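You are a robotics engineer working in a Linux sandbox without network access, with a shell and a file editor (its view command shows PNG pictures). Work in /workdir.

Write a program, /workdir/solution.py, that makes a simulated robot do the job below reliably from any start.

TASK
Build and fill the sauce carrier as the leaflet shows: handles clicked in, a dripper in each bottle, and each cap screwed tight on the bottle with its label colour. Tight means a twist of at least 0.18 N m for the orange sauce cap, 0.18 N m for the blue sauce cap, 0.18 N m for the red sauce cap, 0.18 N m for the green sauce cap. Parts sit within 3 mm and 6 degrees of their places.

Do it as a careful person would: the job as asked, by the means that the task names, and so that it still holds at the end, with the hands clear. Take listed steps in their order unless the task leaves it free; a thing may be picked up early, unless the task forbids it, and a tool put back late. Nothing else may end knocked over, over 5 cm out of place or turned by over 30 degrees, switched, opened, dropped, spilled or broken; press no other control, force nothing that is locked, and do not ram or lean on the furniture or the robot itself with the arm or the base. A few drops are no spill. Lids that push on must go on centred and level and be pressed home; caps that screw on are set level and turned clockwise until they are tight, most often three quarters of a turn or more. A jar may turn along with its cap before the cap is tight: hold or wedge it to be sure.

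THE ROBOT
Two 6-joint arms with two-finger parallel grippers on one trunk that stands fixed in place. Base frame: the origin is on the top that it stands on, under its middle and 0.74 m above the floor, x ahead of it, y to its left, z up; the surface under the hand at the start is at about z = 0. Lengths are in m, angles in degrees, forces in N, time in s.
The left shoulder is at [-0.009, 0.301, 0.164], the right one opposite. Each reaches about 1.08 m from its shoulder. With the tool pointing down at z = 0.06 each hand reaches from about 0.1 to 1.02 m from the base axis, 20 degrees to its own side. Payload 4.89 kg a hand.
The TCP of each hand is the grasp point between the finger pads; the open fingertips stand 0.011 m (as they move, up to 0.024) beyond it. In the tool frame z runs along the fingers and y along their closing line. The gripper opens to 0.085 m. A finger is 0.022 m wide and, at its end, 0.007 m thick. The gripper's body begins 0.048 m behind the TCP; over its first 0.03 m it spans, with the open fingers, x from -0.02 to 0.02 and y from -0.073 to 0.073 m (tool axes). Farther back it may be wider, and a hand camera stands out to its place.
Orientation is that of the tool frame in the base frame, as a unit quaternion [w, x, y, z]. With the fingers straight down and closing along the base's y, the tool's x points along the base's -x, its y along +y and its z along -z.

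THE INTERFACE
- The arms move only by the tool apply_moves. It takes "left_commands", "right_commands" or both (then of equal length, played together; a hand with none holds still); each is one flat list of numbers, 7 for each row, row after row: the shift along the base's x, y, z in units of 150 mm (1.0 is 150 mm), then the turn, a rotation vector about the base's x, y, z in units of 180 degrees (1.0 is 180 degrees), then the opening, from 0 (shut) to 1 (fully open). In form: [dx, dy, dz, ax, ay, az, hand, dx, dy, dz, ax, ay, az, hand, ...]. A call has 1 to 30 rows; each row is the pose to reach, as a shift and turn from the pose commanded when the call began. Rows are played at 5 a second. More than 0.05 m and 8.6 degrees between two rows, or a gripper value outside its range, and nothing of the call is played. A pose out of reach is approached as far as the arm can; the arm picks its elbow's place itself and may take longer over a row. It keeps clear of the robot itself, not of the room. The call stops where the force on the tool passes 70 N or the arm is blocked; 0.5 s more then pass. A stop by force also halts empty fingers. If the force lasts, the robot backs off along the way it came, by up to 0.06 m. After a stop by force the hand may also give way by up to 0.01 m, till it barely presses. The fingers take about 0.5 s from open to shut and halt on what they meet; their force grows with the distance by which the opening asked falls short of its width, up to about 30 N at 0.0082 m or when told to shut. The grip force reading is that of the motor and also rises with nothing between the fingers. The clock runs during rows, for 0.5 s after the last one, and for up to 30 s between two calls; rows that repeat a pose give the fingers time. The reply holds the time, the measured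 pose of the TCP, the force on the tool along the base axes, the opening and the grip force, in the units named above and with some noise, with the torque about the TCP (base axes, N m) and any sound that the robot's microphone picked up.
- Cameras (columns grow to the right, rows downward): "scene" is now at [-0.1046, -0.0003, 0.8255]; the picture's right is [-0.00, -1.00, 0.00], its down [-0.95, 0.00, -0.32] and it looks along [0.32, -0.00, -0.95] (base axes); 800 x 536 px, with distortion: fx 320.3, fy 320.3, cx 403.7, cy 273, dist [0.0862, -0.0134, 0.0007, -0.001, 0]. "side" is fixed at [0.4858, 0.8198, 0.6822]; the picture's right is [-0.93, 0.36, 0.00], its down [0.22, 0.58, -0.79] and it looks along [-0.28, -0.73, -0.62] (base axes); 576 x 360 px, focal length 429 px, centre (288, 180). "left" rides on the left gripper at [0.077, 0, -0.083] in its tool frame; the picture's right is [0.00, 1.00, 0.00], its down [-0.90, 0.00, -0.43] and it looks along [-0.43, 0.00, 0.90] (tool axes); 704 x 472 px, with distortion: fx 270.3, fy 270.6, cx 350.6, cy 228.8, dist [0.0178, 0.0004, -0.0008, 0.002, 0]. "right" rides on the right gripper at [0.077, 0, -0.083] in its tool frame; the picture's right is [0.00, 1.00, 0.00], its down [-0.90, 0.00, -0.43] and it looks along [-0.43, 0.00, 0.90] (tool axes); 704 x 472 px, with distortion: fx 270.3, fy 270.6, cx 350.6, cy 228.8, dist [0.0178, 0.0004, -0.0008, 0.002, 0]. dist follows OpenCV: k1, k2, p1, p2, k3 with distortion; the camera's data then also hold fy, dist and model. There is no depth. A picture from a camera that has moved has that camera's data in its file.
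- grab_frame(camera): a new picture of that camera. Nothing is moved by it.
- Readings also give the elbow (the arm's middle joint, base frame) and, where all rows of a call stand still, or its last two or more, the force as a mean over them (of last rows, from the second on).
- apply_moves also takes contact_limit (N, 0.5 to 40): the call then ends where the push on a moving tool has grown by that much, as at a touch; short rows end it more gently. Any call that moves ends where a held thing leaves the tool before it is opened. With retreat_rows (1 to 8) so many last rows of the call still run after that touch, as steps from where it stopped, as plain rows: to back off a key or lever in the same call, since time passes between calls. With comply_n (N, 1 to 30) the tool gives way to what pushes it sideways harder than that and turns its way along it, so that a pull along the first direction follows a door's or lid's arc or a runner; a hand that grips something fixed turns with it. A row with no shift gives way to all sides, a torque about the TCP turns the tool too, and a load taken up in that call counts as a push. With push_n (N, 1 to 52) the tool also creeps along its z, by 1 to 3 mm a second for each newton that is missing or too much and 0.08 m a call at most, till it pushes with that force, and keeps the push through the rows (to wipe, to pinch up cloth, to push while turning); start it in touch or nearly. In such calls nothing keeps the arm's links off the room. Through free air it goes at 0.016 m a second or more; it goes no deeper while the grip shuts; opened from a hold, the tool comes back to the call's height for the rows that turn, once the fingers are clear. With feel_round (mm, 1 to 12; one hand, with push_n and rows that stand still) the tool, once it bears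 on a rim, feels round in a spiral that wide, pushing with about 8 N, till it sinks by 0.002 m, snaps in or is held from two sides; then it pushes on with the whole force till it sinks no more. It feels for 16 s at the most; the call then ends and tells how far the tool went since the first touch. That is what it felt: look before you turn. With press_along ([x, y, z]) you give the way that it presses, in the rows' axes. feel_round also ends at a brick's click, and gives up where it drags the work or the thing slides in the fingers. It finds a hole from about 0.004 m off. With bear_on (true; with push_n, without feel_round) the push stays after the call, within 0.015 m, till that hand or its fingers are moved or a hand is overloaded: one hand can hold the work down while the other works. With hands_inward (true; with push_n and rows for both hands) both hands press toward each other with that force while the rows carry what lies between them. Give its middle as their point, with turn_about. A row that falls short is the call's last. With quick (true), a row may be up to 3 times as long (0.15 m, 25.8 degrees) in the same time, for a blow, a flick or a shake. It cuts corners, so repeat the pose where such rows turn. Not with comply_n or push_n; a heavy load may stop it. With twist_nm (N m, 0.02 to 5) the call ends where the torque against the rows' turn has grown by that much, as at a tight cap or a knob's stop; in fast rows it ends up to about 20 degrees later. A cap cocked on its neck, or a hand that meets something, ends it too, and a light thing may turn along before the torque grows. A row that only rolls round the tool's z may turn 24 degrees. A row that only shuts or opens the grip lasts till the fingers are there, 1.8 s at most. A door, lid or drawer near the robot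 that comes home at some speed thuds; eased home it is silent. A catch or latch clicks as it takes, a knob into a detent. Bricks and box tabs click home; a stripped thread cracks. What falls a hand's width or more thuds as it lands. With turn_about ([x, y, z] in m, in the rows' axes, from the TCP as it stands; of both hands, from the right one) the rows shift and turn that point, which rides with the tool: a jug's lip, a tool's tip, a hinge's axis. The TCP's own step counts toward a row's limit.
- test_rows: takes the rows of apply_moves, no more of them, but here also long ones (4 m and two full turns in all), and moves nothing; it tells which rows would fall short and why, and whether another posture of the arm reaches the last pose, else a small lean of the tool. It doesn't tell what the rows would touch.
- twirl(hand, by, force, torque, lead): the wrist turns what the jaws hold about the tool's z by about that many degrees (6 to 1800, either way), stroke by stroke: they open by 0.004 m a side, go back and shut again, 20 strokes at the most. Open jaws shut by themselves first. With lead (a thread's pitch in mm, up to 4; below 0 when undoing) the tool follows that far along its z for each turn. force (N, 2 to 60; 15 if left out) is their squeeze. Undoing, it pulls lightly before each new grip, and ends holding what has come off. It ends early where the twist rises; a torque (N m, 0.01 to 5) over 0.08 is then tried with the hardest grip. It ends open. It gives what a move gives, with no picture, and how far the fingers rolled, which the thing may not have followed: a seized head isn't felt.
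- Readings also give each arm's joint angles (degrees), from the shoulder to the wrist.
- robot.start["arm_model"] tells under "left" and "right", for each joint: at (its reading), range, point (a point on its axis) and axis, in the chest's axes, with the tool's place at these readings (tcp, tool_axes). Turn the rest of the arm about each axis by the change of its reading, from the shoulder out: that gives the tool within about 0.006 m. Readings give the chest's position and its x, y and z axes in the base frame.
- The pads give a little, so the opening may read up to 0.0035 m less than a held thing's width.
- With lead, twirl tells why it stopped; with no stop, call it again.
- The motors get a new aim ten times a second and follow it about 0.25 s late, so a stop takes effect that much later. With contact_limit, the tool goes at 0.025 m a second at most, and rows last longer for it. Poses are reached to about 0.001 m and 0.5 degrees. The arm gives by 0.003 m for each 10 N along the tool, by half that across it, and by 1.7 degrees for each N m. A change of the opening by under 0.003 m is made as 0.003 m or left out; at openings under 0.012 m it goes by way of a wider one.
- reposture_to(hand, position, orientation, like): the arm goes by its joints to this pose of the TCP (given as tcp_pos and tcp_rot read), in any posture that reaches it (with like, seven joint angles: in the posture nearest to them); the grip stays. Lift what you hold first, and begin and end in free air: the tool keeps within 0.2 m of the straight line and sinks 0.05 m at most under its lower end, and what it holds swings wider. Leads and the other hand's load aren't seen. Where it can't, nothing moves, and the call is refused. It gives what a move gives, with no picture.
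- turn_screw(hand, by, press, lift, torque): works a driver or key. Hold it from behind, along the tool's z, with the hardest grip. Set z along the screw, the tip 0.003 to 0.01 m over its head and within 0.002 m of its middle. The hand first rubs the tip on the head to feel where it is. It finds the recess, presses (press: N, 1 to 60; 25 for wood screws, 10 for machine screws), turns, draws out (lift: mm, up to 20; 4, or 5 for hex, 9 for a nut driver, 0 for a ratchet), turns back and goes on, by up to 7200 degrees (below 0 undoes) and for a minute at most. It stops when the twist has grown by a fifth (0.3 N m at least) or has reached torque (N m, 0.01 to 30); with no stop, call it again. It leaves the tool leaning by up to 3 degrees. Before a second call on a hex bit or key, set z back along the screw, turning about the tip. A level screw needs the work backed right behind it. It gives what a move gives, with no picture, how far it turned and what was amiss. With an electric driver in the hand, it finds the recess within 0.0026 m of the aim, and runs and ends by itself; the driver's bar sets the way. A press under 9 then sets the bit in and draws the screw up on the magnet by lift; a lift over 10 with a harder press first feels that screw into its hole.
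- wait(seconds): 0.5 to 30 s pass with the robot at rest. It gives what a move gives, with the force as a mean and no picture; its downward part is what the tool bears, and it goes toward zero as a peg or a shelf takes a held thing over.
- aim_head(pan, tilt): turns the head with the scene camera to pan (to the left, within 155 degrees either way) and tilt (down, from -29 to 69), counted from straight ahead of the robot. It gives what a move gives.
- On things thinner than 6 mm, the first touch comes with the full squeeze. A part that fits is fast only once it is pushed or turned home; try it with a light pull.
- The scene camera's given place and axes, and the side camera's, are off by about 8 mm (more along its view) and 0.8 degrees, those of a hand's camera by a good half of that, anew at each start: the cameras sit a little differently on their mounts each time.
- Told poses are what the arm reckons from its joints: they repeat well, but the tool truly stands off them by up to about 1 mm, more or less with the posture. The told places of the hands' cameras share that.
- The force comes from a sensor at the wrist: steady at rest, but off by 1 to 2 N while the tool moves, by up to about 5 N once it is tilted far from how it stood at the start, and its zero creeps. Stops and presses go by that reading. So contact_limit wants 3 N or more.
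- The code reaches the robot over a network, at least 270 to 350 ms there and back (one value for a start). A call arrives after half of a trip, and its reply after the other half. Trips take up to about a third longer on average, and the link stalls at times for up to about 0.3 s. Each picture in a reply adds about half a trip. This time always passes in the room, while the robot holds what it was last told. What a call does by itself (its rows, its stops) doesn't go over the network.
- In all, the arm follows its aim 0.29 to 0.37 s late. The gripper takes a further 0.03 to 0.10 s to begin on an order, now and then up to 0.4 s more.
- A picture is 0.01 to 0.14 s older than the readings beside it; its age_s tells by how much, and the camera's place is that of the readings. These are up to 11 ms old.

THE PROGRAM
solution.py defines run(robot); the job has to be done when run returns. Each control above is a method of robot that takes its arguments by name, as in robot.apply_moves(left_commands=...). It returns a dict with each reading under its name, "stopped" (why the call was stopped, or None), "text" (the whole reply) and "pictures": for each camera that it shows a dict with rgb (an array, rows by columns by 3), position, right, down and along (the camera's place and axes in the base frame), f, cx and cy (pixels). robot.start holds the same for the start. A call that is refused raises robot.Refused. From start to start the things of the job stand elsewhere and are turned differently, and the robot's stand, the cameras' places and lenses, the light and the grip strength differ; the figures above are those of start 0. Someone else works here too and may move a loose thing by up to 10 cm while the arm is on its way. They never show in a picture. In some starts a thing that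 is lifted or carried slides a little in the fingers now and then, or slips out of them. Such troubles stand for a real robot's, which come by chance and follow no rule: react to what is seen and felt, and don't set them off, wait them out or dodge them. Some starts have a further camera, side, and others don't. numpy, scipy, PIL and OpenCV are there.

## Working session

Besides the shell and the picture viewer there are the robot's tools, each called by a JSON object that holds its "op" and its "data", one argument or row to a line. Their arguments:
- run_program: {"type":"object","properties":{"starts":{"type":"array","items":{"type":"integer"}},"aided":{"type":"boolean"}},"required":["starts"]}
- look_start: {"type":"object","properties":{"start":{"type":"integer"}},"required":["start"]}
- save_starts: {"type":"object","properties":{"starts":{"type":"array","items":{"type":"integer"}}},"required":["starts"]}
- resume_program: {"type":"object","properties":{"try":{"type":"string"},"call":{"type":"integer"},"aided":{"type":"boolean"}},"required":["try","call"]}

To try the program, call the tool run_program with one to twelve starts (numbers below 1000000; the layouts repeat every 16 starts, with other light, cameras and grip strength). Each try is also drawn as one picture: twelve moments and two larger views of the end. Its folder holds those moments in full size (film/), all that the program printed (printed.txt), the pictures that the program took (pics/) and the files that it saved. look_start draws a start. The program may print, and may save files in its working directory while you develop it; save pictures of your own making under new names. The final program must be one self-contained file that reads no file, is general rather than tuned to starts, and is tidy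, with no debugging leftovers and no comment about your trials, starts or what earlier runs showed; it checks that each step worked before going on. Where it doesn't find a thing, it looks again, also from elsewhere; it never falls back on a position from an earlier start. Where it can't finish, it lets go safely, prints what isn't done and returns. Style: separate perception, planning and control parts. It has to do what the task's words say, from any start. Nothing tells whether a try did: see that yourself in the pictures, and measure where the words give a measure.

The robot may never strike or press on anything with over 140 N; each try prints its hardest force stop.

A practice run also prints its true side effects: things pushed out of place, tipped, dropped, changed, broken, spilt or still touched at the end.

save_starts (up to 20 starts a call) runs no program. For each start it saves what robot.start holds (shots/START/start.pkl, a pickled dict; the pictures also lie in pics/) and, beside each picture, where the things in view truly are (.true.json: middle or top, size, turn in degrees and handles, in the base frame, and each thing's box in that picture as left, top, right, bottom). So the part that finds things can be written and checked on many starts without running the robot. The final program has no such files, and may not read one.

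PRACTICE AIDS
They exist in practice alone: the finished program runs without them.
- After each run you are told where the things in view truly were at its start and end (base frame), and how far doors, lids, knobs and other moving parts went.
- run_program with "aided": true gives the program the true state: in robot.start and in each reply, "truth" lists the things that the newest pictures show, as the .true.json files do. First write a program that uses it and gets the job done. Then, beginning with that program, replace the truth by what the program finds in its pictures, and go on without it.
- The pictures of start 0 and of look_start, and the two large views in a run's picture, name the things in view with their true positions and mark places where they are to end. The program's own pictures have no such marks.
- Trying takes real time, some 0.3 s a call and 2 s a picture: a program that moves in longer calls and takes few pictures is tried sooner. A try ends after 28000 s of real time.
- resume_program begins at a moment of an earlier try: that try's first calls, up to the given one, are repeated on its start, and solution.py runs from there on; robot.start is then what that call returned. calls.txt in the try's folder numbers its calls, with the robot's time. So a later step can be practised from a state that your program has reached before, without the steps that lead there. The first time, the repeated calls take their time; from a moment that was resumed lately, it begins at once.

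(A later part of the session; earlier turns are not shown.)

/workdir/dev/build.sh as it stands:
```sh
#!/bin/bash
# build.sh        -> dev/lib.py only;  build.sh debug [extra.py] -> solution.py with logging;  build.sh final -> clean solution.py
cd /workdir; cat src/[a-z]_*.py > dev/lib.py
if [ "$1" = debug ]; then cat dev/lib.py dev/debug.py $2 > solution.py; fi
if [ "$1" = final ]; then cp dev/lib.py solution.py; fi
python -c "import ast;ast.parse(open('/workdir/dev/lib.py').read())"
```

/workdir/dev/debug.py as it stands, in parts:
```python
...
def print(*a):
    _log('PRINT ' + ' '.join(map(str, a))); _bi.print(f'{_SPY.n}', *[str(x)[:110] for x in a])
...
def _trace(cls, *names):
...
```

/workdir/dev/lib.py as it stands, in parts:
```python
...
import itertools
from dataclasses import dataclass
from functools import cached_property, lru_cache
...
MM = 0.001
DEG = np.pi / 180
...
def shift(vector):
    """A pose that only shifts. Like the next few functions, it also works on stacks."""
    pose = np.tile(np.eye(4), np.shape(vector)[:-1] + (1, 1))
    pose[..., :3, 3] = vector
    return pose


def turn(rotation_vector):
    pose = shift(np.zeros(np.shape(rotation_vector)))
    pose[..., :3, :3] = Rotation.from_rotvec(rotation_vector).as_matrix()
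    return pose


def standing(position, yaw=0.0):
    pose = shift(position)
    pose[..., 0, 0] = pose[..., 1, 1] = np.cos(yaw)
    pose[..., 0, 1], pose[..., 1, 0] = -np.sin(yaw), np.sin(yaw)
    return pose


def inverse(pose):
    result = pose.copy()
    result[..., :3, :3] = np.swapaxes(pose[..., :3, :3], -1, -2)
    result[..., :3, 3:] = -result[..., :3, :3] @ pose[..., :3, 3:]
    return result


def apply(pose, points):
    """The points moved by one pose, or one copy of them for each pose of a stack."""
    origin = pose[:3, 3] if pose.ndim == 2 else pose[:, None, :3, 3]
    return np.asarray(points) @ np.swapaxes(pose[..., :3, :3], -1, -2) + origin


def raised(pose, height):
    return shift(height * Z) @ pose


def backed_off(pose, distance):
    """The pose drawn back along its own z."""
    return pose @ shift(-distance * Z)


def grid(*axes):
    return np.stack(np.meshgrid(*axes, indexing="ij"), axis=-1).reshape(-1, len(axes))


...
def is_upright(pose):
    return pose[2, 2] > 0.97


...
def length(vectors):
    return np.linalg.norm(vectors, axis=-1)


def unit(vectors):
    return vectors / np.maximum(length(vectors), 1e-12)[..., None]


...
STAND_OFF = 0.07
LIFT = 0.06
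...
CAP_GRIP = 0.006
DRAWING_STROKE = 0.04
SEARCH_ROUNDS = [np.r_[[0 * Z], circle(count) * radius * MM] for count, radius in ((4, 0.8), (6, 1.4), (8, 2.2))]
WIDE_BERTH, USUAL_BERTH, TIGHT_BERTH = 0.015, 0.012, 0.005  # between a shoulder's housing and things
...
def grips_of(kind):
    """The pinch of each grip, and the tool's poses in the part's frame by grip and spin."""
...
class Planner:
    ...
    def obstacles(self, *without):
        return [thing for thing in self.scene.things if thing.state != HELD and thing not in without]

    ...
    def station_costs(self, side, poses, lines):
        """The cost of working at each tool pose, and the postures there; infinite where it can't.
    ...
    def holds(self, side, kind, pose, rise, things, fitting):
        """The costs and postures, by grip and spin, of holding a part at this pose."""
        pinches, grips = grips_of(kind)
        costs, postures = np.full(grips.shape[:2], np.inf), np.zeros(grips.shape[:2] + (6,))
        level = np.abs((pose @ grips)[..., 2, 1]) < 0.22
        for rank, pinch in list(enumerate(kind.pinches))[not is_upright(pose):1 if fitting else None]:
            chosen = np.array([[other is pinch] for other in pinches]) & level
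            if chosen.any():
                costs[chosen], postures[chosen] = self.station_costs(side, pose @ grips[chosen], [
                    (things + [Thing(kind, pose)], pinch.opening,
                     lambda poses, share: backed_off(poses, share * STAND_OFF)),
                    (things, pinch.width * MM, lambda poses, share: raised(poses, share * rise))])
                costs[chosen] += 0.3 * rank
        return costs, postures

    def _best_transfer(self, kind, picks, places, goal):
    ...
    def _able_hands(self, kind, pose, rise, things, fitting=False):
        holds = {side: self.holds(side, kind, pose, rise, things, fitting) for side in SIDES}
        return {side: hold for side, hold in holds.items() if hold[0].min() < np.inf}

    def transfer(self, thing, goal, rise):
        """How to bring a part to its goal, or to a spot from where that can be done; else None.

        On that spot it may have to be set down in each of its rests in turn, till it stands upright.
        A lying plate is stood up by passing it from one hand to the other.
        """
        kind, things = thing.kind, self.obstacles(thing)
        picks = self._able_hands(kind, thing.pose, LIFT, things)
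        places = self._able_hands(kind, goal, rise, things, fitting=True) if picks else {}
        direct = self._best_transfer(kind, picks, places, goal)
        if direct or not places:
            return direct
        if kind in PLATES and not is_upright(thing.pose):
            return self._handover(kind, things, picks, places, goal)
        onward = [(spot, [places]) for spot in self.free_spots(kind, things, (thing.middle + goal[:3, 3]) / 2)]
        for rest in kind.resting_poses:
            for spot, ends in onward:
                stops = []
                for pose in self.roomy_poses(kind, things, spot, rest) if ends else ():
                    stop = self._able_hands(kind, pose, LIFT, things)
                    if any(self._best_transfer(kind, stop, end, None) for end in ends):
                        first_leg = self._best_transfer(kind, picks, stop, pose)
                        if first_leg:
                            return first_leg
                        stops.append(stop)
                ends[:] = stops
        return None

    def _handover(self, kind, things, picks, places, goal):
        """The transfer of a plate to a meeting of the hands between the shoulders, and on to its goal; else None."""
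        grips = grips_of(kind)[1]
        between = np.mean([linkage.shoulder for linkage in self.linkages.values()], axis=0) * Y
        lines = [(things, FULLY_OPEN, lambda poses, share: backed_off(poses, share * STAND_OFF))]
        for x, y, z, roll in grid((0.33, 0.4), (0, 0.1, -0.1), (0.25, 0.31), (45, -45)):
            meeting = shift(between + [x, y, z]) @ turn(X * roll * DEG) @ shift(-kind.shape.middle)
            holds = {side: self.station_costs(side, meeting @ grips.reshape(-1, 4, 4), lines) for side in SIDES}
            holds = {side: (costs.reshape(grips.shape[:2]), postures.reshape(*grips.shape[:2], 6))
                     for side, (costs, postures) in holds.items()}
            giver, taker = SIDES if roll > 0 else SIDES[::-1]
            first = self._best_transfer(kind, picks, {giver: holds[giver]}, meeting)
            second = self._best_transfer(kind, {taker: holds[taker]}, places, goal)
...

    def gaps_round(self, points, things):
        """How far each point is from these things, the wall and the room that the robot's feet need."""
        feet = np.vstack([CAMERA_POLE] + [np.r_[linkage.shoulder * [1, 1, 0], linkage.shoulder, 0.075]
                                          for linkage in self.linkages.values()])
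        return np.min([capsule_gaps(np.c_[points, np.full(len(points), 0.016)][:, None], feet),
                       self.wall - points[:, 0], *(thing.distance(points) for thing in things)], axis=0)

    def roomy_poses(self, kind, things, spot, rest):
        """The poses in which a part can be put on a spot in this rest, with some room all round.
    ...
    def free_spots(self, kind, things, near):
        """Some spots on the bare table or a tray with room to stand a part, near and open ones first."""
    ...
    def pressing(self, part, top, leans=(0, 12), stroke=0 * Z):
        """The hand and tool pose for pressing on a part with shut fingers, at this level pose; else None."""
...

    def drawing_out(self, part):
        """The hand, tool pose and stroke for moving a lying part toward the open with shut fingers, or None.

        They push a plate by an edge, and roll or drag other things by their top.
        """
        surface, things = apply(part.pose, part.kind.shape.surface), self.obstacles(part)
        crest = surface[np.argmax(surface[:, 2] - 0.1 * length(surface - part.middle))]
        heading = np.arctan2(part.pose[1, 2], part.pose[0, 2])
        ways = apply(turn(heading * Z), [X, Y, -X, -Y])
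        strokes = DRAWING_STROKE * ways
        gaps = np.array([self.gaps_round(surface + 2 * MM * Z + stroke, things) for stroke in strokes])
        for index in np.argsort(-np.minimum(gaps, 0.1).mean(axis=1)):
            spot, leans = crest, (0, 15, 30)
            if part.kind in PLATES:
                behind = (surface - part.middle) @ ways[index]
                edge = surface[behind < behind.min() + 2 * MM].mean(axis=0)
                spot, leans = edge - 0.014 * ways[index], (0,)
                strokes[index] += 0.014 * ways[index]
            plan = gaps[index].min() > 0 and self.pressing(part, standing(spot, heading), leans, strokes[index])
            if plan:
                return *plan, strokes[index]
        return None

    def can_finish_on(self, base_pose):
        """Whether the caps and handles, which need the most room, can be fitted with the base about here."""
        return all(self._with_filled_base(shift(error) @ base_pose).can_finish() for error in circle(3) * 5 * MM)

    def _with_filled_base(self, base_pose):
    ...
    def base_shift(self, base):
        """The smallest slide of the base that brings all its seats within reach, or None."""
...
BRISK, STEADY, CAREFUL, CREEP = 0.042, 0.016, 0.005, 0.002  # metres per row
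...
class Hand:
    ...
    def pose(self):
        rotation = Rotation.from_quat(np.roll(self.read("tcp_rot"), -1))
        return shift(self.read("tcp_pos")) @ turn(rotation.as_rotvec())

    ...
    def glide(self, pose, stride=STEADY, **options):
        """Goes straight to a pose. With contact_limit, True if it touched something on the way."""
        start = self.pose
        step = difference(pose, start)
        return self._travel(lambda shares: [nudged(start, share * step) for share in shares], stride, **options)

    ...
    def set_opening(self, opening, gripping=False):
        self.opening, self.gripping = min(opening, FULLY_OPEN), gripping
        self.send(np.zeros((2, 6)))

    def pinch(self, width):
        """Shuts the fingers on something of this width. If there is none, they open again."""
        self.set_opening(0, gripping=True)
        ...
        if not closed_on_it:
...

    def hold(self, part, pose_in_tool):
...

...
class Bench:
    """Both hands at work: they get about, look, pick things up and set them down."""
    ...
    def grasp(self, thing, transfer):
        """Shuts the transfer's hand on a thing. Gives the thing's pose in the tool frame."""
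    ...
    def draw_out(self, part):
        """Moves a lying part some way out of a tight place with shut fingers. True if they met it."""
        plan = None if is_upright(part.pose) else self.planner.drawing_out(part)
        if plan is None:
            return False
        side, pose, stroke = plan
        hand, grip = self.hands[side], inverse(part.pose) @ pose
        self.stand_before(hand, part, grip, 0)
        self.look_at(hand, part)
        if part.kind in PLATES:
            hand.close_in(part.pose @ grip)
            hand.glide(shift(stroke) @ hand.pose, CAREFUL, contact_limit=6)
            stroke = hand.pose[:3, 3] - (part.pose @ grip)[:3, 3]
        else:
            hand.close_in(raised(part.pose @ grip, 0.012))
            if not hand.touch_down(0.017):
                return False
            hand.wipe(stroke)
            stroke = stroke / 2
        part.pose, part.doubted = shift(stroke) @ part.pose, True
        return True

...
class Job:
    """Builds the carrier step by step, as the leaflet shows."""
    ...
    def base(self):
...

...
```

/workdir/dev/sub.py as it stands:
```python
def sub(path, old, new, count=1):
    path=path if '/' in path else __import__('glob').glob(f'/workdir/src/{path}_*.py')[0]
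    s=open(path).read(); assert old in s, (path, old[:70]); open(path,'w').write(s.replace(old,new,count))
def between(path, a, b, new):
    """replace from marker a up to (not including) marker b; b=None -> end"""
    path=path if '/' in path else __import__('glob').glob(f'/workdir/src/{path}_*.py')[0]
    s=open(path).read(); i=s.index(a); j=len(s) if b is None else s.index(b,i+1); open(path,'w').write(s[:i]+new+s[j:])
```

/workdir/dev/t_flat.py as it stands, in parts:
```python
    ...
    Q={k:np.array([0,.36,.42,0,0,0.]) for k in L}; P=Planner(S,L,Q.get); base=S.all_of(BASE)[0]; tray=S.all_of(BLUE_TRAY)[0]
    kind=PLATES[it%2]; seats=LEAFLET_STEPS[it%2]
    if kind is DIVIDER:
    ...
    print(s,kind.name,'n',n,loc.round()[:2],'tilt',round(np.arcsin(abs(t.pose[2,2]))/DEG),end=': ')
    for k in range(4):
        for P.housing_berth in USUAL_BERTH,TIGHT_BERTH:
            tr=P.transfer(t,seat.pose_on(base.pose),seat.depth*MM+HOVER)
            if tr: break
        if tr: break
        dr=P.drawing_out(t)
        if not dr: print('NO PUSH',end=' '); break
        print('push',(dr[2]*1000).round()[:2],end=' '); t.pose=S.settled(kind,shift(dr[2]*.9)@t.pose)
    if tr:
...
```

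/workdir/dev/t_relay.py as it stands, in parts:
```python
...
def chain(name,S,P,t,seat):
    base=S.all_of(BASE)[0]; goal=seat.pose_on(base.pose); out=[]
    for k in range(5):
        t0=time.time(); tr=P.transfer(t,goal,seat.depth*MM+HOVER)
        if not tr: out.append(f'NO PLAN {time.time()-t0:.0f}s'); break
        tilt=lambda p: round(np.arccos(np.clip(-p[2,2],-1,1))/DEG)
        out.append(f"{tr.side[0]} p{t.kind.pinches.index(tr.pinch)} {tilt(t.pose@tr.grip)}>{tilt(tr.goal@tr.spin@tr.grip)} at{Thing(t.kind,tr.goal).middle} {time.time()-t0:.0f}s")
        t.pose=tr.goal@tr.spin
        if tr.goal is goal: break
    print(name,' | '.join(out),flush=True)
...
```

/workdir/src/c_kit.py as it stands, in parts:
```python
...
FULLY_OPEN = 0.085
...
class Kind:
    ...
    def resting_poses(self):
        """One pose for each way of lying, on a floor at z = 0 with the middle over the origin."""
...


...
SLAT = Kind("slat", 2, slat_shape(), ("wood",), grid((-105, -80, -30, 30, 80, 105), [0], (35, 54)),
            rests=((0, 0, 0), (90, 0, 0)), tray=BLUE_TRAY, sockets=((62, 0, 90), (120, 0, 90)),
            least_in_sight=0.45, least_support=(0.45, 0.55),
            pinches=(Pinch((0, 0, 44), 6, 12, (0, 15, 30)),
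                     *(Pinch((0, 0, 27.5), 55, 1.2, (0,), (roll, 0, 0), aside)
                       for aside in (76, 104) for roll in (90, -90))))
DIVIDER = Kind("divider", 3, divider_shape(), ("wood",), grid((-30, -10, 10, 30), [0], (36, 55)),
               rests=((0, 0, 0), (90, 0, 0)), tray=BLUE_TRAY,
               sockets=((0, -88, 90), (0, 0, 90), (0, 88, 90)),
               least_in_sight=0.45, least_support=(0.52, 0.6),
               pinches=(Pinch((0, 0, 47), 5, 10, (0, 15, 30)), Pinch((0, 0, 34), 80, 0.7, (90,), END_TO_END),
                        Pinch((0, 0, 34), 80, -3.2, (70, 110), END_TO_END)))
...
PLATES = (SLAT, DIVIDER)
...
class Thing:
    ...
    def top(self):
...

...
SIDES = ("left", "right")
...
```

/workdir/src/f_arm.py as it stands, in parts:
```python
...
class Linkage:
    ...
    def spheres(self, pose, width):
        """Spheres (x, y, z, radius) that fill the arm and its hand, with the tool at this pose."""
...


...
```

```bash
cd /workdir; cat > dev/tmp.py <<'E'
from sub import *
between('g','''    def drawing_out(self''','''    def can_finish_on''','''    def drawing_out(self, part):
        """The hand, tool pose and stroke for moving a lying part out of a tight place with shut fingers, or None.

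        They push a plate by an edge, and roll or drag other things by their top.
        """
        surface, things = apply(part.pose, part.kind.shape.surface), self.obstacles(part)
        heading = np.arctan2(part.pose[1, 2], part.pose[0, 2])
        options = []
        for way, distance in itertools.product(apply(turn(heading * Z), [X, Y, -X, -Y]), DRAWING_STROKES):
            gaps = np.array([self.gaps_round(surface + 2 * MM * Z + way * along, things)
                             for along in np.linspace(0, distance, 9)])
            if gaps.min() > min(gaps[0].min(), 0) - MM:
                in_reach = bool(self._able_hands(part.kind, shift(way * distance) @ part.pose, LIFT, things))
                options.append((distance - in_reach - np.minimum(gaps[-1], 0.1).mean(), way, distance))
        for _, way, distance in sorted(options, key=lambda option: option[0]):
            if part.kind in PLATES:
                edge = surface[surface @ way < np.min(surface @ way) + 4 * MM].mean(axis=0)
                spot, leans, stroke = edge - RUN_UP * way, (0,), (distance + RUN_UP - 0.007) * way
            else:
                crest = surface[np.argmax(surface[:, 2] - 0.1 * length(surface - part.middle))]
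                spot, leans, stroke = crest, (0, 15, 30), distance * way
            plan = self.pressing(part, standing(spot, heading), leans, stroke)
            if plan:
                return *plan, stroke
        return None

''')
sub('g','DRAWING_STROKE = 0.04\n','DRAWING_STROKES, RUN_UP = (0.04, 0.06), 0.015\n')
sub('i','''            stroke = hand.pose[:3, 3] - (part.pose @ grip)[:3, 3]
''','''            stroke = hand.pose[:3, 3] - (part.pose @ grip)[:3, 3] - 0.007 * unit(stroke)
''')
E
cd dev; python tmp.py; cd ..; dev/build.sh; python dev/lint.py; cd dev; sed -i 's/shift(dr\[2\]\*.9)/shift(dr[2]-.007*unit(dr[2]))/' t_flat.py; timeout 280 python t_flat.py 1 40 > /tmp/f1.txt 2>&1 & cd /workdir/dev; timeout 280 python t_flat.py 2 40 > /tmp/f2.txt 2>&1; wait; cat /tmp/f1.txt /tmp/f2.txt | grep -E "push|FAIL|False|rror"; cat /tmp/f1.txt /tmp/f2.txt | wc -l
```

```text
2650 lines
7 slat n 0 [95.  1.] tilt 0: push [ 1. 48.] left aside 104 bite 1.2 [330.  -0. 250.] routes [2, 2, 2] 3
15 slat n 0 [144.  -1.] tilt 15: push [ 3. 48.] push [ 3. 48.] push [48. -3.] left aside 76 bite 1.2 [330.   0. 250.] routes [2, 2, 1] 3
9 divider n 2 [32. -1.] tilt 0: push [-48.  -1.] push [  1. -48.] push [  1. -48.] push [  1. -48.] FAIL 14
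2 slat n 1 [96. -1.] tilt 0: push [48.  2.] push [-2. 48.] push [48.  2.] NO PUSH FAIL 11
9 slat n 1 [94. -5.] tilt 0: push [48. -4.] push [ 4. 48.] push [ 4. 48.] push [48. -4.] FAIL 17
10 divider n 2 [-28.   1.] tilt 16: push [-1. 48.] push [-1. 48.] NO PUSH FAIL 10
13 slat n 0 [143.   1.] tilt 14: push [-0. 48.] push [-0. 48.] left aside 76 bite 1.2 [330.   0. 250.] routes [2, 2, 1] 2
6 slat n 1 [36. -4.] tilt 0: push [-1. 48.] push [-1. 48.] push [-1. 48.] push [-1. 48.] FAIL 15
2 divider n 1 [33.  1.] tilt 0: push [ -0. -48.] push [-48.   0.] push [ -0. -48.] push [ 0. 48.] FAIL 14
15 slat n 1 [39.  2.] tilt 0: push [ 3. 48.] left aside 104 bite 1.2 [330.   0. 250.] routes [2, 2, 2] 2
12 slat n 0 [95. -6.] tilt 0: push [ -1. -48.] left aside 104 bite 1.2 [330.  -0. 250.] routes [2, 2, 1] 2
15 slat n 0 [143.  -2.] tilt 14: push [ 4. 48.] push [ 5. 48.] push [48. -4.] left aside 76 bite 1.2 [330.   0. 250.] routes [2, 2, 1] 3
6 divider n 1 [-28. -96.] tilt 13: push [-1. 48.] push [ 0. 48.] push [ -0. -48.] push [ 0. 48.] FAIL 13
6 slat n 0 [146.  -7.] tilt 14: push [ -0. -48.] push [ -0. -48.] push [ -0. -48.] push [ -0. -48.] FAIL 4
2 slat n 1 [88.  0.] tilt 0: push [ 3. 48.] push [ 3. 48.] push [ 3. 48.] push [ 3. 48.] FAIL 19
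14 slat n 0 [97.  1.] tilt 0: push [ 1. 48.] left aside 104 bite 1.2 [330.   0. 250.] routes [2, 2, 2] 2
15 slat n 0 [144.  -4.] tilt 14: push [ 3. 48.] push [ 3. 48.] push [48. -3.] left aside 76 bite 1.2 [330.   0. 250.] routes [2, 2, 1] 3
7 slat n 1 [34.  1.] tilt 0: push [-1. 68.] left aside 104 bite 1.2 [330.  -0. 250.] routes [2, 2, 2] 3
7 slat n 0 [86.  2.] tilt 0: push [-1. 48.] left aside 104 bite 1.2 [330.  -0. 250.] routes [1, 2, 1] 2
8 slat n 1 [39. -0.] tilt 0: push [ 2. 48.] left aside 104 bite 1.2 [330.  -0. 250.] routes [2, 2, 2] 2
10 slat n 0 [33. -2.] tilt 0: push [ 1. 68.] push [ 1. 48.] push [ 1. 48.] push [ 1. 48.] FAIL 14
13 slat n 0 [36. -2.] tilt 0: push [ -2. -68.] left aside 104 bite 1.2 [330.   0. 250.] routes [2, 2, 1] 3
14 slat n 0 [35. -2.] tilt 0: push [  2. -48.] left aside 104 bite 1.2 [330.   0. 250.] routes [2, 2, 1] 2
1 slat n 0 [39. -2.] tilt 0: push [ 2. 48.] left aside 104 bite 1.2 [330.  -0. 250.] routes [2, 2, 2] 2
0 slat n 0 [98.  1.] tilt 0: push [ 1. 48.] left aside 104 bite 1.2 [330.  -0. 250.] routes [2, 1, 2] 3
2 divider n 0 [31.  4.] tilt 0: push [  2. -48.] push [-2. 48.] push [  2. -48.] push [-2. 48.] FAIL 14
1 slat n 0 [97. -7.] tilt 0: push [  1. -48.] left aside 104 bite 1.2 [330.  -0. 250.] routes [2, 2, 1] 2
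2 slat n 0 [86.  4.] tilt 0: push [-1. 48.] push [-1. 48.] push [-1. 48.] push [-1. 48.] FAIL 14
2 slat n 1 [145.   5.] tilt 14: push [ 2. 48.] push [48. -2.] NO PUSH FAIL 6
4 slat n 0 [146.   5.] tilt 14: push [  0. -48.] push [  0. -48.] push [  1. -48.] push [  1. -48.] FAIL 4
4 slat n 1 [148.  -0.] tilt 19: push [ 3. 48.] push [ 3. 48.] push [48. -3.] left aside 76 bite 1.2 [330.  -0. 250.] routes [2, 1, 1] 3
0 slat n 0 [86.  2.] tilt 0: push [ 1. 48.] left aside 104 bite 1.2 [330.  -0. 250.] routes [1, 1, 1] 2
6 divider n 1 [-35.  78.] tilt 13: NO PUSH FAIL 3
2 slat n 1 [38.  7.] tilt 0: push [ 2. 48.] push [ 2. 48.] push [ 2. 48.] push [ 2. 48.] FAIL 14
10 slat n 1 [96. -1.] tilt 0: push [48.  1.] push [-1. 48.] push [-0. 48.] left aside 76 bite 1.2 [330.  -0. 250.] routes [2, 2, 1] 10
2 slat n 0 [95. -1.] tilt 0: push [-1. 48.] push [-1. 48.] push [-1. 48.] push [-1. 48.] FAIL 14
10 divider n 1 [ 26. -88.] tilt 0: push [ -2. -48.] NO PUSH FAIL 4
80
```

```bash
cd /workdir; cat > dev/tmp.py <<'E'
from sub import *
between('g','''    def transfer(self, thing, goal, rise):''','''    def gaps_round(self''','''    def transfer(self, thing, goal, rise):
        """How to bring a part to its goal, or to a place from where that can be done; else None.

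        A lying plate is stood up by passing it from one hand to the other.
        """
        kind, things = thing.kind, self.obstacles(thing)
        picks = self._able_hands(kind, thing.pose, LIFT, things)
        places = self._able_hands(kind, goal, rise, things, fitting=True) if picks else {}
        direct = self._best_transfer(kind, picks, places, goal)
        if direct or not places:
            return direct
        near = (thing.middle + goal[:3, 3]) / 2
        if kind not in PLATES or is_upright(thing.pose):
            return self._first_leg(kind, things, picks, [places], kind.resting_poses, near)
        offers = []
        for meeting, offer, onward in itertools.islice(self._meetings(kind, things, places, goal), 6):
            first_leg = self._best_transfer(kind, picks, offer, meeting)
            if first_leg:
                return replace(first_leg, onward=onward)
            offers.append(offer)
        return self._first_leg(kind, things, picks, offers, kind.resting_poses[1:], near)

    def _first_leg(self, kind, things, picks, places, rests, near):
        """The transfer to a spot from where one of the places can be reached; else None.

        On that spot the part may have to be set down in each of the rests in turn, the last one first.
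        """
        onward = [(spot, list(places)) for spot in self.free_spots(kind, things, near)]
        for rest in rests:
            for spot, ends in onward:
                stops = []
                for pose in self.roomy_poses(kind, things, spot, rest) if ends else ():
                    stop = self._able_hands(kind, pose, LIFT, things)
                    if any(self._best_transfer(kind, stop, end, None) for end in ends):
                        first_leg = self._best_transfer(kind, picks, stop, pose)
                        if first_leg:
                            return first_leg
                        stops.append(stop)
                ends[:] = stops
        return None

    def _meetings(self, kind, things, places, goal):
        """Yields poses in the air where one hand can take a plate from the other and bring it to its goal.

        With each come the holds open to the giving hand, and the transfer by the taking hand.
        """
        pinches, grips = grips_of(kind)
        between = np.mean([linkage.shoulder for linkage in self.linkages.values()], axis=0) * Y
        lines = [(things, FULLY_OPEN, lambda poses, share: backed_off(poses, share * STAND_OFF))]

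        def holds_at(side, tools):
            costs, postures = self.station_costs(side, tools.reshape(-1, 4, 4), lines)
            return {side: (costs.reshape(grips.shape[:2]), postures.reshape(*grips.shape[:2], 6))}

        for *place, roll in grid((0.33, 0.4), (0, 0.1, -0.1), (0.25, 0.31), (45, -45)):
            giver, taker = SIDES if roll > 0 else SIDES[::-1]
            meeting = shift(between + place) @ turn(X * roll * DEG) @ shift(-kind.shape.middle)
            onward = self._best_transfer(kind, holds_at(taker, meeting @ grips), places, goal)
            if onward:
                offer = holds_at(giver, meeting @ grips)
                costs = offer[giver][0]
                other = self.linkages[taker].spheres(meeting @ onward.grip, onward.pinch.opening)
                for grip, spin in np.argwhere(costs < np.inf):
                    own = self.linkages[giver].spheres(meeting @ grips[grip, spin], pinches[grip].opening)
                    if np.min(cdist(own[:, :3], other[:, :3]) - np.add.outer(own[:, 3], other[:, 3])) < USUAL_BERTH:
                        costs[grip, spin] = np.inf
                yield meeting, offer, onward

''')
sub('a','from dataclasses import dataclass','from dataclasses import dataclass, replace')
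sub('g','''        level = np.abs((pose @ grips)[..., 2, 1]) < 0.22
''','''        level = np.abs((pose @ grips)[..., 2, 1]) < (0.4 if kind in PLATES else 0.22)
''')
sub('/workdir/dev/t_flat.py','''        if tr: break
        dr=''','''        if tr and not tr.onward:
            print('relay',tr.side,(tr.goal[:2,3]*1000).round(),end=' '); t.pose=tr.goal@tr.spin; tr=None; continue
        if tr: break
        dr=''')
sub('/workdir/dev/t_flat.py','for k in range(4)','for k in range(5)')
sub('/workdir/dev/t_flat.py','''    kind=PLATES[it%2]''','''    if not P.can_finish_on(base.pose): base.pose=P.base_shift(base).goal
    kind=PLATES[it%2]''')
E
cd dev; python tmp.py; cd ..; dev/build.sh; python dev/lint.py; cd dev; timeout 500 python t_flat.py 1 40 > /tmp/f1.txt 2>&1 & cd /workdir/dev; timeout 500 python t_flat.py 2 40 > /tmp/f2.txt 2>&1; wait; cat /tmp/f1.txt /tmp/f2.txt | grep -E "relay|FAIL|False|rror|push.*push" | sed 's/\[330.*250.\]//'; cat /tmp/f1.txt /tmp/f2.txt | wc -l
```

```text
2669 lines
0
```

```bash
cd /workdir/dev; export OMP_NUM_THREADS=1 OPENBLAS_NUM_THREADS=1; timeout 400 python -u t_flat.py 1 40 > /tmp/f1.txt 2>&1 & cd /workdir/dev; timeout 400 python -u t_flat.py 2 40 > /tmp/f2.txt 2>&1; wait; cat /tmp/f1.txt /tmp/f2.txt | grep -E "relay|FAIL|False|rror|push.*push" | sed 's/\[330.*250.\]//'; cat /tmp/f1.txt /tmp/f2.txt | wc -l; tail -qn1 /tmp/f1.txt /tmp/f2.txt
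```

```text
9 divider n 2 [32. -1.] tilt 0: relay left [400. 108.] right aside 0.0 bite 0.7  routes [1, 1, 2] 4
2 slat n 1 [96. -1.] tilt 0: relay left [350. 157.] right aside 76 bite 1.2  routes [1, 1, 2] 6
9 slat n 1 [94. -5.] tilt 0: relay left [400. 107.] right aside 76 bite 1.2  routes [1, 1, 2] 5
10 divider n 2 [-28.   1.] tilt 16: relay left [272.  30.] right aside 0.0 bite 0.7  routes [1, 1, 2] 4
6 slat n 1 [36. -4.] tilt 0: push [-1. 48.] relay left [400.  53.] right aside 76 bite 1.2  routes [2, 1, 2] 8
2 divider n 1 [33.  1.] tilt 0: relay left [300. 158.] right aside 0.0 bite 0.7  routes [1, 1, 2] 3
2 divider n 0 [31.  4.] tilt 0: relay left [300. 158.] right aside 0.0 bite 0.7  routes [1, 1, 2] 4
2 slat n 0 [86.  4.] tilt 0: push [-1. 48.] relay left [300. 157.] right aside 76 bite 1.2  routes [2, 1, 2] 8
2 slat n 1 [145.   5.] tilt 14: relay left [400. 157.] right aside 76 bite 1.2  routes [1, 1, 2] 6
47
2 divider n 1 [33.  1.] tilt 0: relay left [300. 158.] right aside 0.0 bite 0.7 [330.  -0. 250.] routes [1, 1, 2] 3
0 slat n 0 [86.  2.] tilt 0: push [ 1. 48.] left aside 104 bite 1.2 [330.  -0. 250.] routes [1, 1, 1] 3
```

```bash
cd /workdir; cat > dev/x_flat.py <<'E'

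# ---- development only: let one slat and one divider fall flat at their first lift; stop after the dividers ----
_pick = Bench.pick_up; _rng = np.random.default_rng(); _TOP = {SLAT: int(_rng.integers(2)), DIVIDER: int(_rng.integers(3))}
def _pick2(self, part, transfer):
    if part.kind in PLATES and is_upright(part.pose):
        _TOP[part.kind] -= 1
        if _TOP[part.kind] == -1:
            hand, pose_in_tool = self.hands[transfer.side], self.grasp(part, transfer)
            p0 = hand.pose; hand.glide(raised(p0, 0.02))
            sg = _rng.choice([-1, 1]); way = sg * part.pose[:3, 1]
            c = shift(part.pose[:3, 3] + 0.02 * Z)
            print('INJECT flat', part.kind.name, 'toward', way.round(1))
            hand.glide(shift(way * _rng.uniform(0.005, 0.008)) @ c @ turn(14 * DEG * np.cross(Z, way)) @ inverse(c) @ hand.pose)
            hand.set_opening(0.02); hand.glide(backed_off(hand.pose, 0.03), BRISK); hand.glide(raised(p0, LIFT))
            self.origin = part.pose, part.carrier
            hand.hold(part, pose_in_tool); hand.set_opening(0)
    return _pick(self, part, transfer)
Bench.pick_up = _pick2
_trace(Bench, 'hand_over', 'draw_out')
_do = Job.do_step
Job.do_step = lambda self, seats: seats[0].kind in PLATES and _do(self, seats)
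E
dev/build.sh debug dev/x_flat.py
```

```text
(no output)
```

{"op": "run_program", "data": {
  "starts": [134,133,131,245,247,248],
  "aided": true
}}

```text
start 134: the program ran to its end; ended at 236 s after 100 calls; force stops 0; side effects: none; picture: runs/043_start134/film.png
truly, at the start (base frame, m): sauce carrier base middle [0.304, 0.518, 0.036], turned -158.0 degrees; notched side slat middle [0.454, 0.843, 0.032], turned -91.0 degrees; notched side slat middle [0.396, 0.843, 0.032], turned -91.0 degrees; divider middle [0.335, 0.932, 0.032], turned -91.0 degrees; divider middle [0.334, 0.844, 0.032], turned -91.0 degrees; divider middle [0.333, 0.756, 0.032], turned -91.0 degrees; comeback sauce bottle middle [0.3, 0.19, 0.075], turned -90.0 degrees; white dripper middle [0.44, 0.34, 0.015], turned -90.0 degrees; ranch sauce bottle middle [0.44, 0.19, 0.075], turned -90.0 degrees; white dripper middle [0.37, 0.34, 0.015], turned -90.0 degrees; hot pepper sauce bottle middle [0.243, 0.105, 0.071], turned -89.0 degrees; white dripper middle [0.3, 0.34, 0.015], turned -90.0 degrees; green tomato sauce bottle middle [0.37, 0.19, 0.075], turned -90.0 degrees; white dripper middle [0.23, 0.34, 0.015], turned -90.0 degrees; wire carrier handle middle [0.255, 0.905, 0.041], turned -1.0 degrees; wire carrier handle middle [0.253, 0.785, 0.041], turned -1.0 degrees
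truly, at the end (base frame, m): sauce carrier base middle [0.333, 0.546, 0.036], turned 161.0 degrees; notched side slat middle [0.454, 0.843, 0.032], turned -91.0 degrees; notched side slat middle [0.364, 0.844, 0.019], turned -90.0 degrees; divider middle [0.332, 0.932, 0.032], turned -91.0 degrees; divider middle [0.331, 0.844, 0.032], turned -91.0 degrees; divider middle [0.33, 0.756, 0.032], turned -91.0 degrees; comeback sauce bottle middle [0.3, 0.19, 0.075], turned -90.0 degrees; white dripper middle [0.44, 0.34, 0.015], turned -90.0 degrees; ranch sauce bottle middle [0.44, 0.19, 0.075], turned -90.0 degrees; white dripper middle [0.37, 0.34, 0.015], turned -90.0 degrees; hot pepper sauce bottle middle [0.243, 0.105, 0.071], turned -89.0 degrees; white dripper middle [0.3, 0.34, 0.015], turned -90.0 degrees; green tomato sauce bottle middle [0.37, 0.19, 0.075], turned -90.0 degrees; white dripper middle [0.23, 0.34, 0.015], turned -90.0 degrees; wire carrier handle middle [0.255, 0.905, 0.041], turned -1.0 degrees; wire carrier handle middle [0.253, 0.785, 0.041], turned -1.0 degrees
48 INJECT flat slat toward [-1.  0.  0.]
53 Setback: the slat slipped out of the fingers.
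59 Setback: the left arm met something.
65 Setback: the left arm met something.
71 Setback: the left arm met something.
77 Setback: the left arm met something.
83 Setback: the left arm met something.
89 Setback: the left arm met something.
95 Setback: the left arm met something.
100 Not done: slat, slat, divider, divider, divider, orange bottle, blue bottle, red bottle, green bottle, orange 
calls 100 sim 236 cpu 110

start 133: the program ran to its end; ended at 710 s after 276 calls; force stops 0; side effects: none; picture: runs/043_start133/film.png
truly, at the start (base frame, m): sauce carrier base middle [0.32, 0.119, 0.036], turned -20.0 degrees; notched side slat middle [0.455, 0.45, 0.032], turned -90.0 degrees; notched side slat middle [0.397, 0.45, 0.032], turned -90.0 degrees; divider middle [0.335, 0.538, 0.032], turned -90.0 degrees; divider middle [0.335, 0.45, 0.032], turned -90.0 degrees; divider middle [0.335, 0.362, 0.032], turned -90.0 degrees; comeback sauce bottle middle [0.3, -0.21, 0.075], turned -90.0 degrees; white dripper middle [0.44, -0.06, 0.015], turned -90.0 degrees; ranch sauce bottle middle [0.44, -0.21, 0.075], turned -90.0 degrees; white dripper middle [0.37, -0.06, 0.015], turned -90.0 degrees; hot pepper sauce bottle middle [0.095, -0.091, 0.071], turned 65.0 degrees; white dripper middle [0.3, -0.06, 0.015], turned -90.0 degrees; green tomato sauce bottle middle [0.37, -0.21, 0.075], turned -90.0 degrees; white dripper middle [0.23, -0.06, 0.015], turned -90.0 degrees; wire carrier handle middle [0.255, 0.51, 0.041], turned 0.0 degrees; wire carrier handle middle [0.255, 0.39, 0.041], turned 0.0 degrees
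truly, at the end (base frame, m): sauce carrier base middle [0.319, 0.118, 0.036], turned -21.0 degrees; notched side slat middle [0.308, 0.09, 0.04], turned 159.0 degrees; notched side slat middle [0.33, 0.147, 0.04], turned 159.0 degrees; divider middle [0.373, 0.098, 0.04], turned -111.0 degrees; divider middle [0.319, 0.118, 0.04], turned -111.0 degrees; divider middle [0.267, 0.139, 0.04], turned 69.0 degrees; comeback sauce bottle middle [0.3, -0.21, 0.075], turned -90.0 degrees; white dripper middle [0.44, -0.06, 0.015], turned -90.0 degrees; ranch sauce bottle middle [0.44, -0.21, 0.075], turned -90.0 degrees; white dripper middle [0.37, -0.06, 0.015], turned -90.0 degrees; hot pepper sauce bottle middle [0.095, -0.091, 0.071], turned 65.0 degrees; white dripper middle [0.3, -0.06, 0.015], turned -90.0 degrees; green tomato sauce bottle middle [0.37, -0.21, 0.075], turned -90.0 degrees; white dripper middle [0.23, -0.06, 0.015], turned -90.0 degrees; wire carrier handle middle [0.254, 0.51, 0.041], turned 0.0 degrees; wire carrier handle middle [0.254, 0.39, 0.041], turned 0.0 degrees
53 INJECT flat slat toward [ 1. -0. -0.]
58 Setback: the slat slipped out of the fingers.
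113 INJECT flat divider toward [-1.  0.  0.]
118 Setback: the divider slipped out of the fingers.
182 Setback: the fingers did not close on the divider.
276 Not done: orange bottle, blue bottle, red bottle, green bottle, orange dripper, blue dripper, red dripper, gre
calls 276 sim 710 cpu 134

start 131: the program ran to its end; ended at 240 s after 110 calls; force stops 0; side effects: none; picture: runs/043_start131/film.png
truly, at the start (base frame, m): sauce carrier base middle [0.332, 0.142, 0.036], turned -84.0 degrees; notched side slat middle [0.455, 0.45, 0.032], turned -90.0 degrees; notched side slat middle [0.397, 0.45, 0.032], turned -90.0 degrees; divider middle [0.335, 0.538, 0.032], turned -90.0 degrees; divider middle [0.335, 0.45, 0.032], turned -90.0 degrees; divider middle [0.335, 0.362, 0.032], turned -90.0 degrees; comeback sauce bottle middle [0.3, -0.21, 0.075], turned -90.0 degrees; white dripper middle [0.44, -0.06, 0.015], turned -90.0 degrees; ranch sauce bottle middle [0.44, -0.21, 0.075], turned -90.0 degrees; white dripper middle [0.37, -0.06, 0.015], turned -90.0 degrees; hot pepper sauce bottle middle [0.091, -0.132, 0.071], turned 27.0 degrees; white dripper middle [0.3, -0.06, 0.015], turned -90.0 degrees; green tomato sauce bottle middle [0.37, -0.21, 0.075], turned -90.0 degrees; white dripper middle [0.23, -0.06, 0.015], turned -90.0 degrees; wire carrier handle middle [0.255, 0.51, 0.041], turned 0.0 degrees; wire carrier handle middle [0.255, 0.39, 0.041], turned 0.0 degrees
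truly, at the end (base frame, m): sauce carrier base middle [0.333, 0.143, 0.036], turned -84.0 degrees; notched side slat middle [0.302, 0.14, 0.04], turned -84.0 degrees; notched side slat middle [0.365, 0.45, 0.019], turned -90.0 degrees; divider middle [0.332, 0.538, 0.032], turned -90.0 degrees; divider middle [0.332, 0.45, 0.032], turned -90.0 degrees; divider middle [0.332, 0.362, 0.032], turned -90.0 degrees; comeback sauce bottle middle [0.3, -0.21, 0.075], turned -90.0 degrees; white dripper middle [0.44, -0.06, 0.015], turned -90.0 degrees; ranch sauce bottle middle [0.44, -0.21, 0.075], turned -90.0 degrees; white dripper middle [0.37, -0.06, 0.015], turned -90.0 degrees; hot pepper sauce bottle middle [0.091, -0.132, 0.071], turned 27.0 degrees; white dripper middle [0.3, -0.06, 0.015], turned -90.0 degrees; green tomato sauce bottle middle [0.37, -0.21, 0.075], turned -90.0 degrees; white dripper middle [0.23, -0.06, 0.015], turned -90.0 degrees; wire carrier handle middle [0.255, 0.51, 0.041], turned 0.0 degrees; wire carrier handle middle [0.255, 0.39, 0.041], turned 0.0 degrees
53 INJECT flat slat toward [-1.  0.  0.]
58 Setback: the slat slipped out of the fingers.
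64 Setback: the left arm met something.
71 Setback: the left arm met something.
78 Setback: the left arm met something.
85 Setback: the left arm met something.
92 Setback: the left arm met something.
99 Setback: the left arm met something.
106 Setback: the left arm met something.
110 Not done: slat, divider, divider, divider, orange bottle, blue bottle, red bottle, green bottle, orange drippe
calls 110 sim 240 cpu 27

start 245: the program ran to its end; ended at 534 s after 233 calls; force stops 0; side effects: none; picture: runs/043_start245/film.png
truly, at the start (base frame, m): sauce carrier base middle [0.32, 0.119, 0.036], turned -20.0 degrees; notched side slat middle [0.455, 0.45, 0.032], turned -90.0 degrees; notched side slat middle [0.397, 0.45, 0.032], turned -90.0 degrees; divider middle [0.335, 0.538, 0.032], turned -90.0 degrees; divider middle [0.335, 0.45, 0.032], turned -90.0 degrees; divider middle [0.335, 0.362, 0.032], turned -90.0 degrees; comeback sauce bottle middle [0.3, -0.21, 0.075], turned -90.0 degrees; white dripper middle [0.44, -0.06, 0.015], turned -90.0 degrees; ranch sauce bottle middle [0.44, -0.21, 0.075], turned -90.0 degrees; white dripper middle [0.37, -0.06, 0.015], turned -90.0 degrees; hot pepper sauce bottle middle [0.095, -0.091, 0.071], turned 65.0 degrees; white dripper middle [0.3, -0.06, 0.015], turned -90.0 degrees; green tomato sauce bottle middle [0.37, -0.21, 0.075], turned -90.0 degrees; white dripper middle [0.23, -0.06, 0.015], turned -90.0 degrees; wire carrier handle middle [0.255, 0.51, 0.041], turned 0.0 degrees; wire carrier handle middle [0.255, 0.39, 0.041], turned 0.0 degrees
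truly, at the end (base frame, m): sauce carrier base middle [0.325, 0.118, 0.036], turned -20.0 degrees; notched side slat middle [0.336, 0.147, 0.04], turned 160.0 degrees; notched side slat middle [0.315, 0.09, 0.04], turned 160.0 degrees; divider middle [0.379, 0.1, 0.04], turned -110.0 degrees; divider middle [0.272, 0.137, 0.04], turned -110.0 degrees; divider middle [0.326, 0.119, 0.04], turned 70.0 degrees; comeback sauce bottle middle [0.3, -0.21, 0.075], turned -90.0 degrees; white dripper middle [0.44, -0.06, 0.015], turned -90.0 degrees; ranch sauce bottle middle [0.44, -0.21, 0.075], turned -90.0 degrees; white dripper middle [0.37, -0.06, 0.015], turned -90.0 degrees; hot pepper sauce bottle middle [0.095, -0.091, 0.071], turned 65.0 degrees; white dripper middle [0.3, -0.06, 0.015], turned -90.0 degrees; green tomato sauce bottle middle [0.37, -0.21, 0.075], turned -90.0 degrees; white dripper middle [0.23, -0.06, 0.015], turned -90.0 degrees; wire carrier handle middle [0.255, 0.51, 0.041], turned 0.0 degrees; wire carrier handle middle [0.255, 0.39, 0.041], turned 0.0 degrees
51 INJECT flat slat toward [ 1. -0. -0.]
56 Setback: the slat slipped out of the fingers.
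111 INJECT flat divider toward [-1.  0.  0.]
116 Setback: the divider slipped out of the fingers.
233 Not done: orange bottle, blue bottle, red bottle, green bottle, orange dripper, blue dripper, red dripper, gre
calls 233 sim 534 cpu 43

start 247: the program ran to its end; ended at 553 s after 236 calls; force stops 0; side effects: none; picture: runs/043_start247/film.png
truly, at the start (base frame, m): sauce carrier base middle [0.312, 0.162, 0.036], turned -180.0 degrees; notched side slat middle [0.455, 0.45, 0.032], turned -90.0 degrees; notched side slat middle [0.397, 0.45, 0.032], turned -90.0 degrees; divider middle [0.335, 0.538, 0.032], turned -90.0 degrees; divider middle [0.335, 0.45, 0.032], turned -90.0 degrees; divider middle [0.335, 0.362, 0.032], turned -90.0 degrees; comeback sauce bottle middle [0.3, -0.21, 0.075], turned -90.0 degrees; white dripper middle [0.44, -0.06, 0.015], turned -90.0 degrees; ranch sauce bottle middle [0.44, -0.21, 0.075], turned -90.0 degrees; white dripper middle [0.37, -0.06, 0.015], turned -90.0 degrees; hot pepper sauce bottle middle [0.045, -0.095, 0.071], turned 179.0 degrees; white dripper middle [0.3, -0.06, 0.015], turned -90.0 degrees; green tomato sauce bottle middle [0.37, -0.21, 0.075], turned -90.0 degrees; white dripper middle [0.23, -0.06, 0.015], turned -90.0 degrees; wire carrier handle middle [0.255, 0.51, 0.041], turned 0.0 degrees; wire carrier handle middle [0.255, 0.39, 0.041], turned 0.0 degrees
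truly, at the end (base frame, m): sauce carrier base middle [0.315, 0.161, 0.036], turned -180.0 degrees; notched side slat middle [0.315, 0.192, 0.04], turned -180.0 degrees; notched side slat middle [0.315, 0.131, 0.04], turned -180.0 degrees; divider middle [0.315, 0.162, 0.04], turned -90.0 degrees; divider middle [0.373, 0.163, 0.04], turned -90.0 degrees; divider middle [0.259, 0.161, 0.04], turned -90.0 degrees; comeback sauce bottle middle [0.3, -0.21, 0.075], turned -90.0 degrees; white dripper middle [0.44, -0.06, 0.015], turned -90.0 degrees; ranch sauce bottle middle [0.44, -0.21, 0.075], turned -90.0 degrees; white dripper middle [0.37, -0.06, 0.015], turned -90.0 degrees; hot pepper sauce bottle middle [0.045, -0.095, 0.071], turned 179.0 degrees; white dripper middle [0.3, -0.06, 0.015], turned -90.0 degrees; green tomato sauce bottle middle [0.37, -0.21, 0.075], turned -90.0 degrees; white dripper middle [0.23, -0.06, 0.015], turned -90.0 degrees; wire carrier handle middle [0.255, 0.511, 0.041], turned 0.0 degrees; wire carrier handle middle [0.254, 0.391, 0.041], turned 0.0 degrees
37 INJECT flat slat toward [ 1. -0. -0.]
42 Setback: the slat slipped out of the fingers.
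120 INJECT flat divider toward [ 1.  0. -0.]
125 Setback: the divider slipped out of the fingers.
236 Not done: orange bottle, blue bottle, red bottle, green bottle, orange dripper, blue dripper, red dripper, gre
calls 236 sim 553 cpu 74

start 248: the program ran to its end; ended at 949 s after 304 calls; force stops 0; side effects: none; picture: runs/043_start248/film.png
truly, at the start (base frame, m): sauce carrier base middle [0.348, 0.253, 0.036], turned -131.0 degrees; notched side slat middle [0.455, 0.55, 0.032], turned -90.0 degrees; notched side slat middle [0.397, 0.55, 0.032], turned -90.0 degrees; divider middle [0.335, 0.638, 0.032], turned -90.0 degrees; divider middle [0.335, 0.55, 0.032], turned -90.0 degrees; divider middle [0.335, 0.462, 0.032], turned -90.0 degrees; comeback sauce bottle middle [0.3, -0.11, 0.075], turned -90.0 degrees; white dripper middle [0.44, 0.04, 0.015], turned -90.0 degrees; ranch sauce bottle middle [0.44, -0.11, 0.075], turned -90.0 degrees; white dripper middle [0.37, 0.04, 0.015], turned -90.0 degrees; hot pepper sauce bottle middle [0.149, -0.14, 0.071], turned -116.0 degrees; white dripper middle [0.3, 0.04, 0.015], turned -90.0 degrees; green tomato sauce bottle middle [0.37, -0.11, 0.075], turned -90.0 degrees; white dripper middle [0.23, 0.04, 0.015], turned -90.0 degrees; wire carrier handle middle [0.255, 0.61, 0.041], turned 0.0 degrees; wire carrier handle middle [0.255, 0.49, 0.041], turned 0.0 degrees
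truly, at the end (base frame, m): sauce carrier base middle [0.348, 0.251, 0.036], turned -131.0 degrees; notched side slat middle [0.325, 0.272, 0.04], turned -131.0 degrees; notched side slat middle [0.371, 0.232, 0.04], turned -131.0 degrees; divider middle [0.31, 0.21, 0.04], turned 139.0 degrees; divider middle [0.386, 0.294, 0.04], turned 139.0 degrees; divider middle [0.348, 0.253, 0.04], turned 139.0 degrees; comeback sauce bottle middle [0.3, -0.11, 0.075], turned -90.0 degrees; white dripper middle [0.44, 0.04, 0.015], turned -90.0 degrees; ranch sauce bottle middle [0.44, -0.11, 0.075], turned -90.0 degrees; white dripper middle [0.37, 0.04, 0.015], turned -90.0 degrees; hot pepper sauce bottle middle [0.149, -0.14, 0.071], turned -116.0 degrees; white dripper middle [0.3, 0.04, 0.015], turned -90.0 degrees; green tomato sauce bottle middle [0.37, -0.11, 0.075], turned -90.0 degrees; white dripper middle [0.23, 0.04, 0.015], turned -90.0 degrees; wire carrier handle middle [0.255, 0.61, 0.041], turned 0.0 degrees; wire carrier handle middle [0.255, 0.49, 0.041], turned 0.0 degrees
36 Setback: the slat slipped out of the fingers.
47 INJECT flat slat toward [ 1.  0. -0.]
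52 Setback: the slat slipped out of the fingers.
161 INJECT flat divider toward [ 1.  0. -0.]
166 Setback: the divider slipped out of the fingers.
178 Setback: the left arm stopped in row 5 (left hand): the held thing left the tool; the commanded pose is now th
179 Setback: the divider slipped out of the fingers.
226 Setback: the left arm does not see the divider where it was.
245 Setback: the right arm met something.
304 Not done: orange bottle, blue bottle, red bottle, green bottle, orange dripper, blue dripper, red dripper, gre
calls 304 sim 949 cpu 272
```

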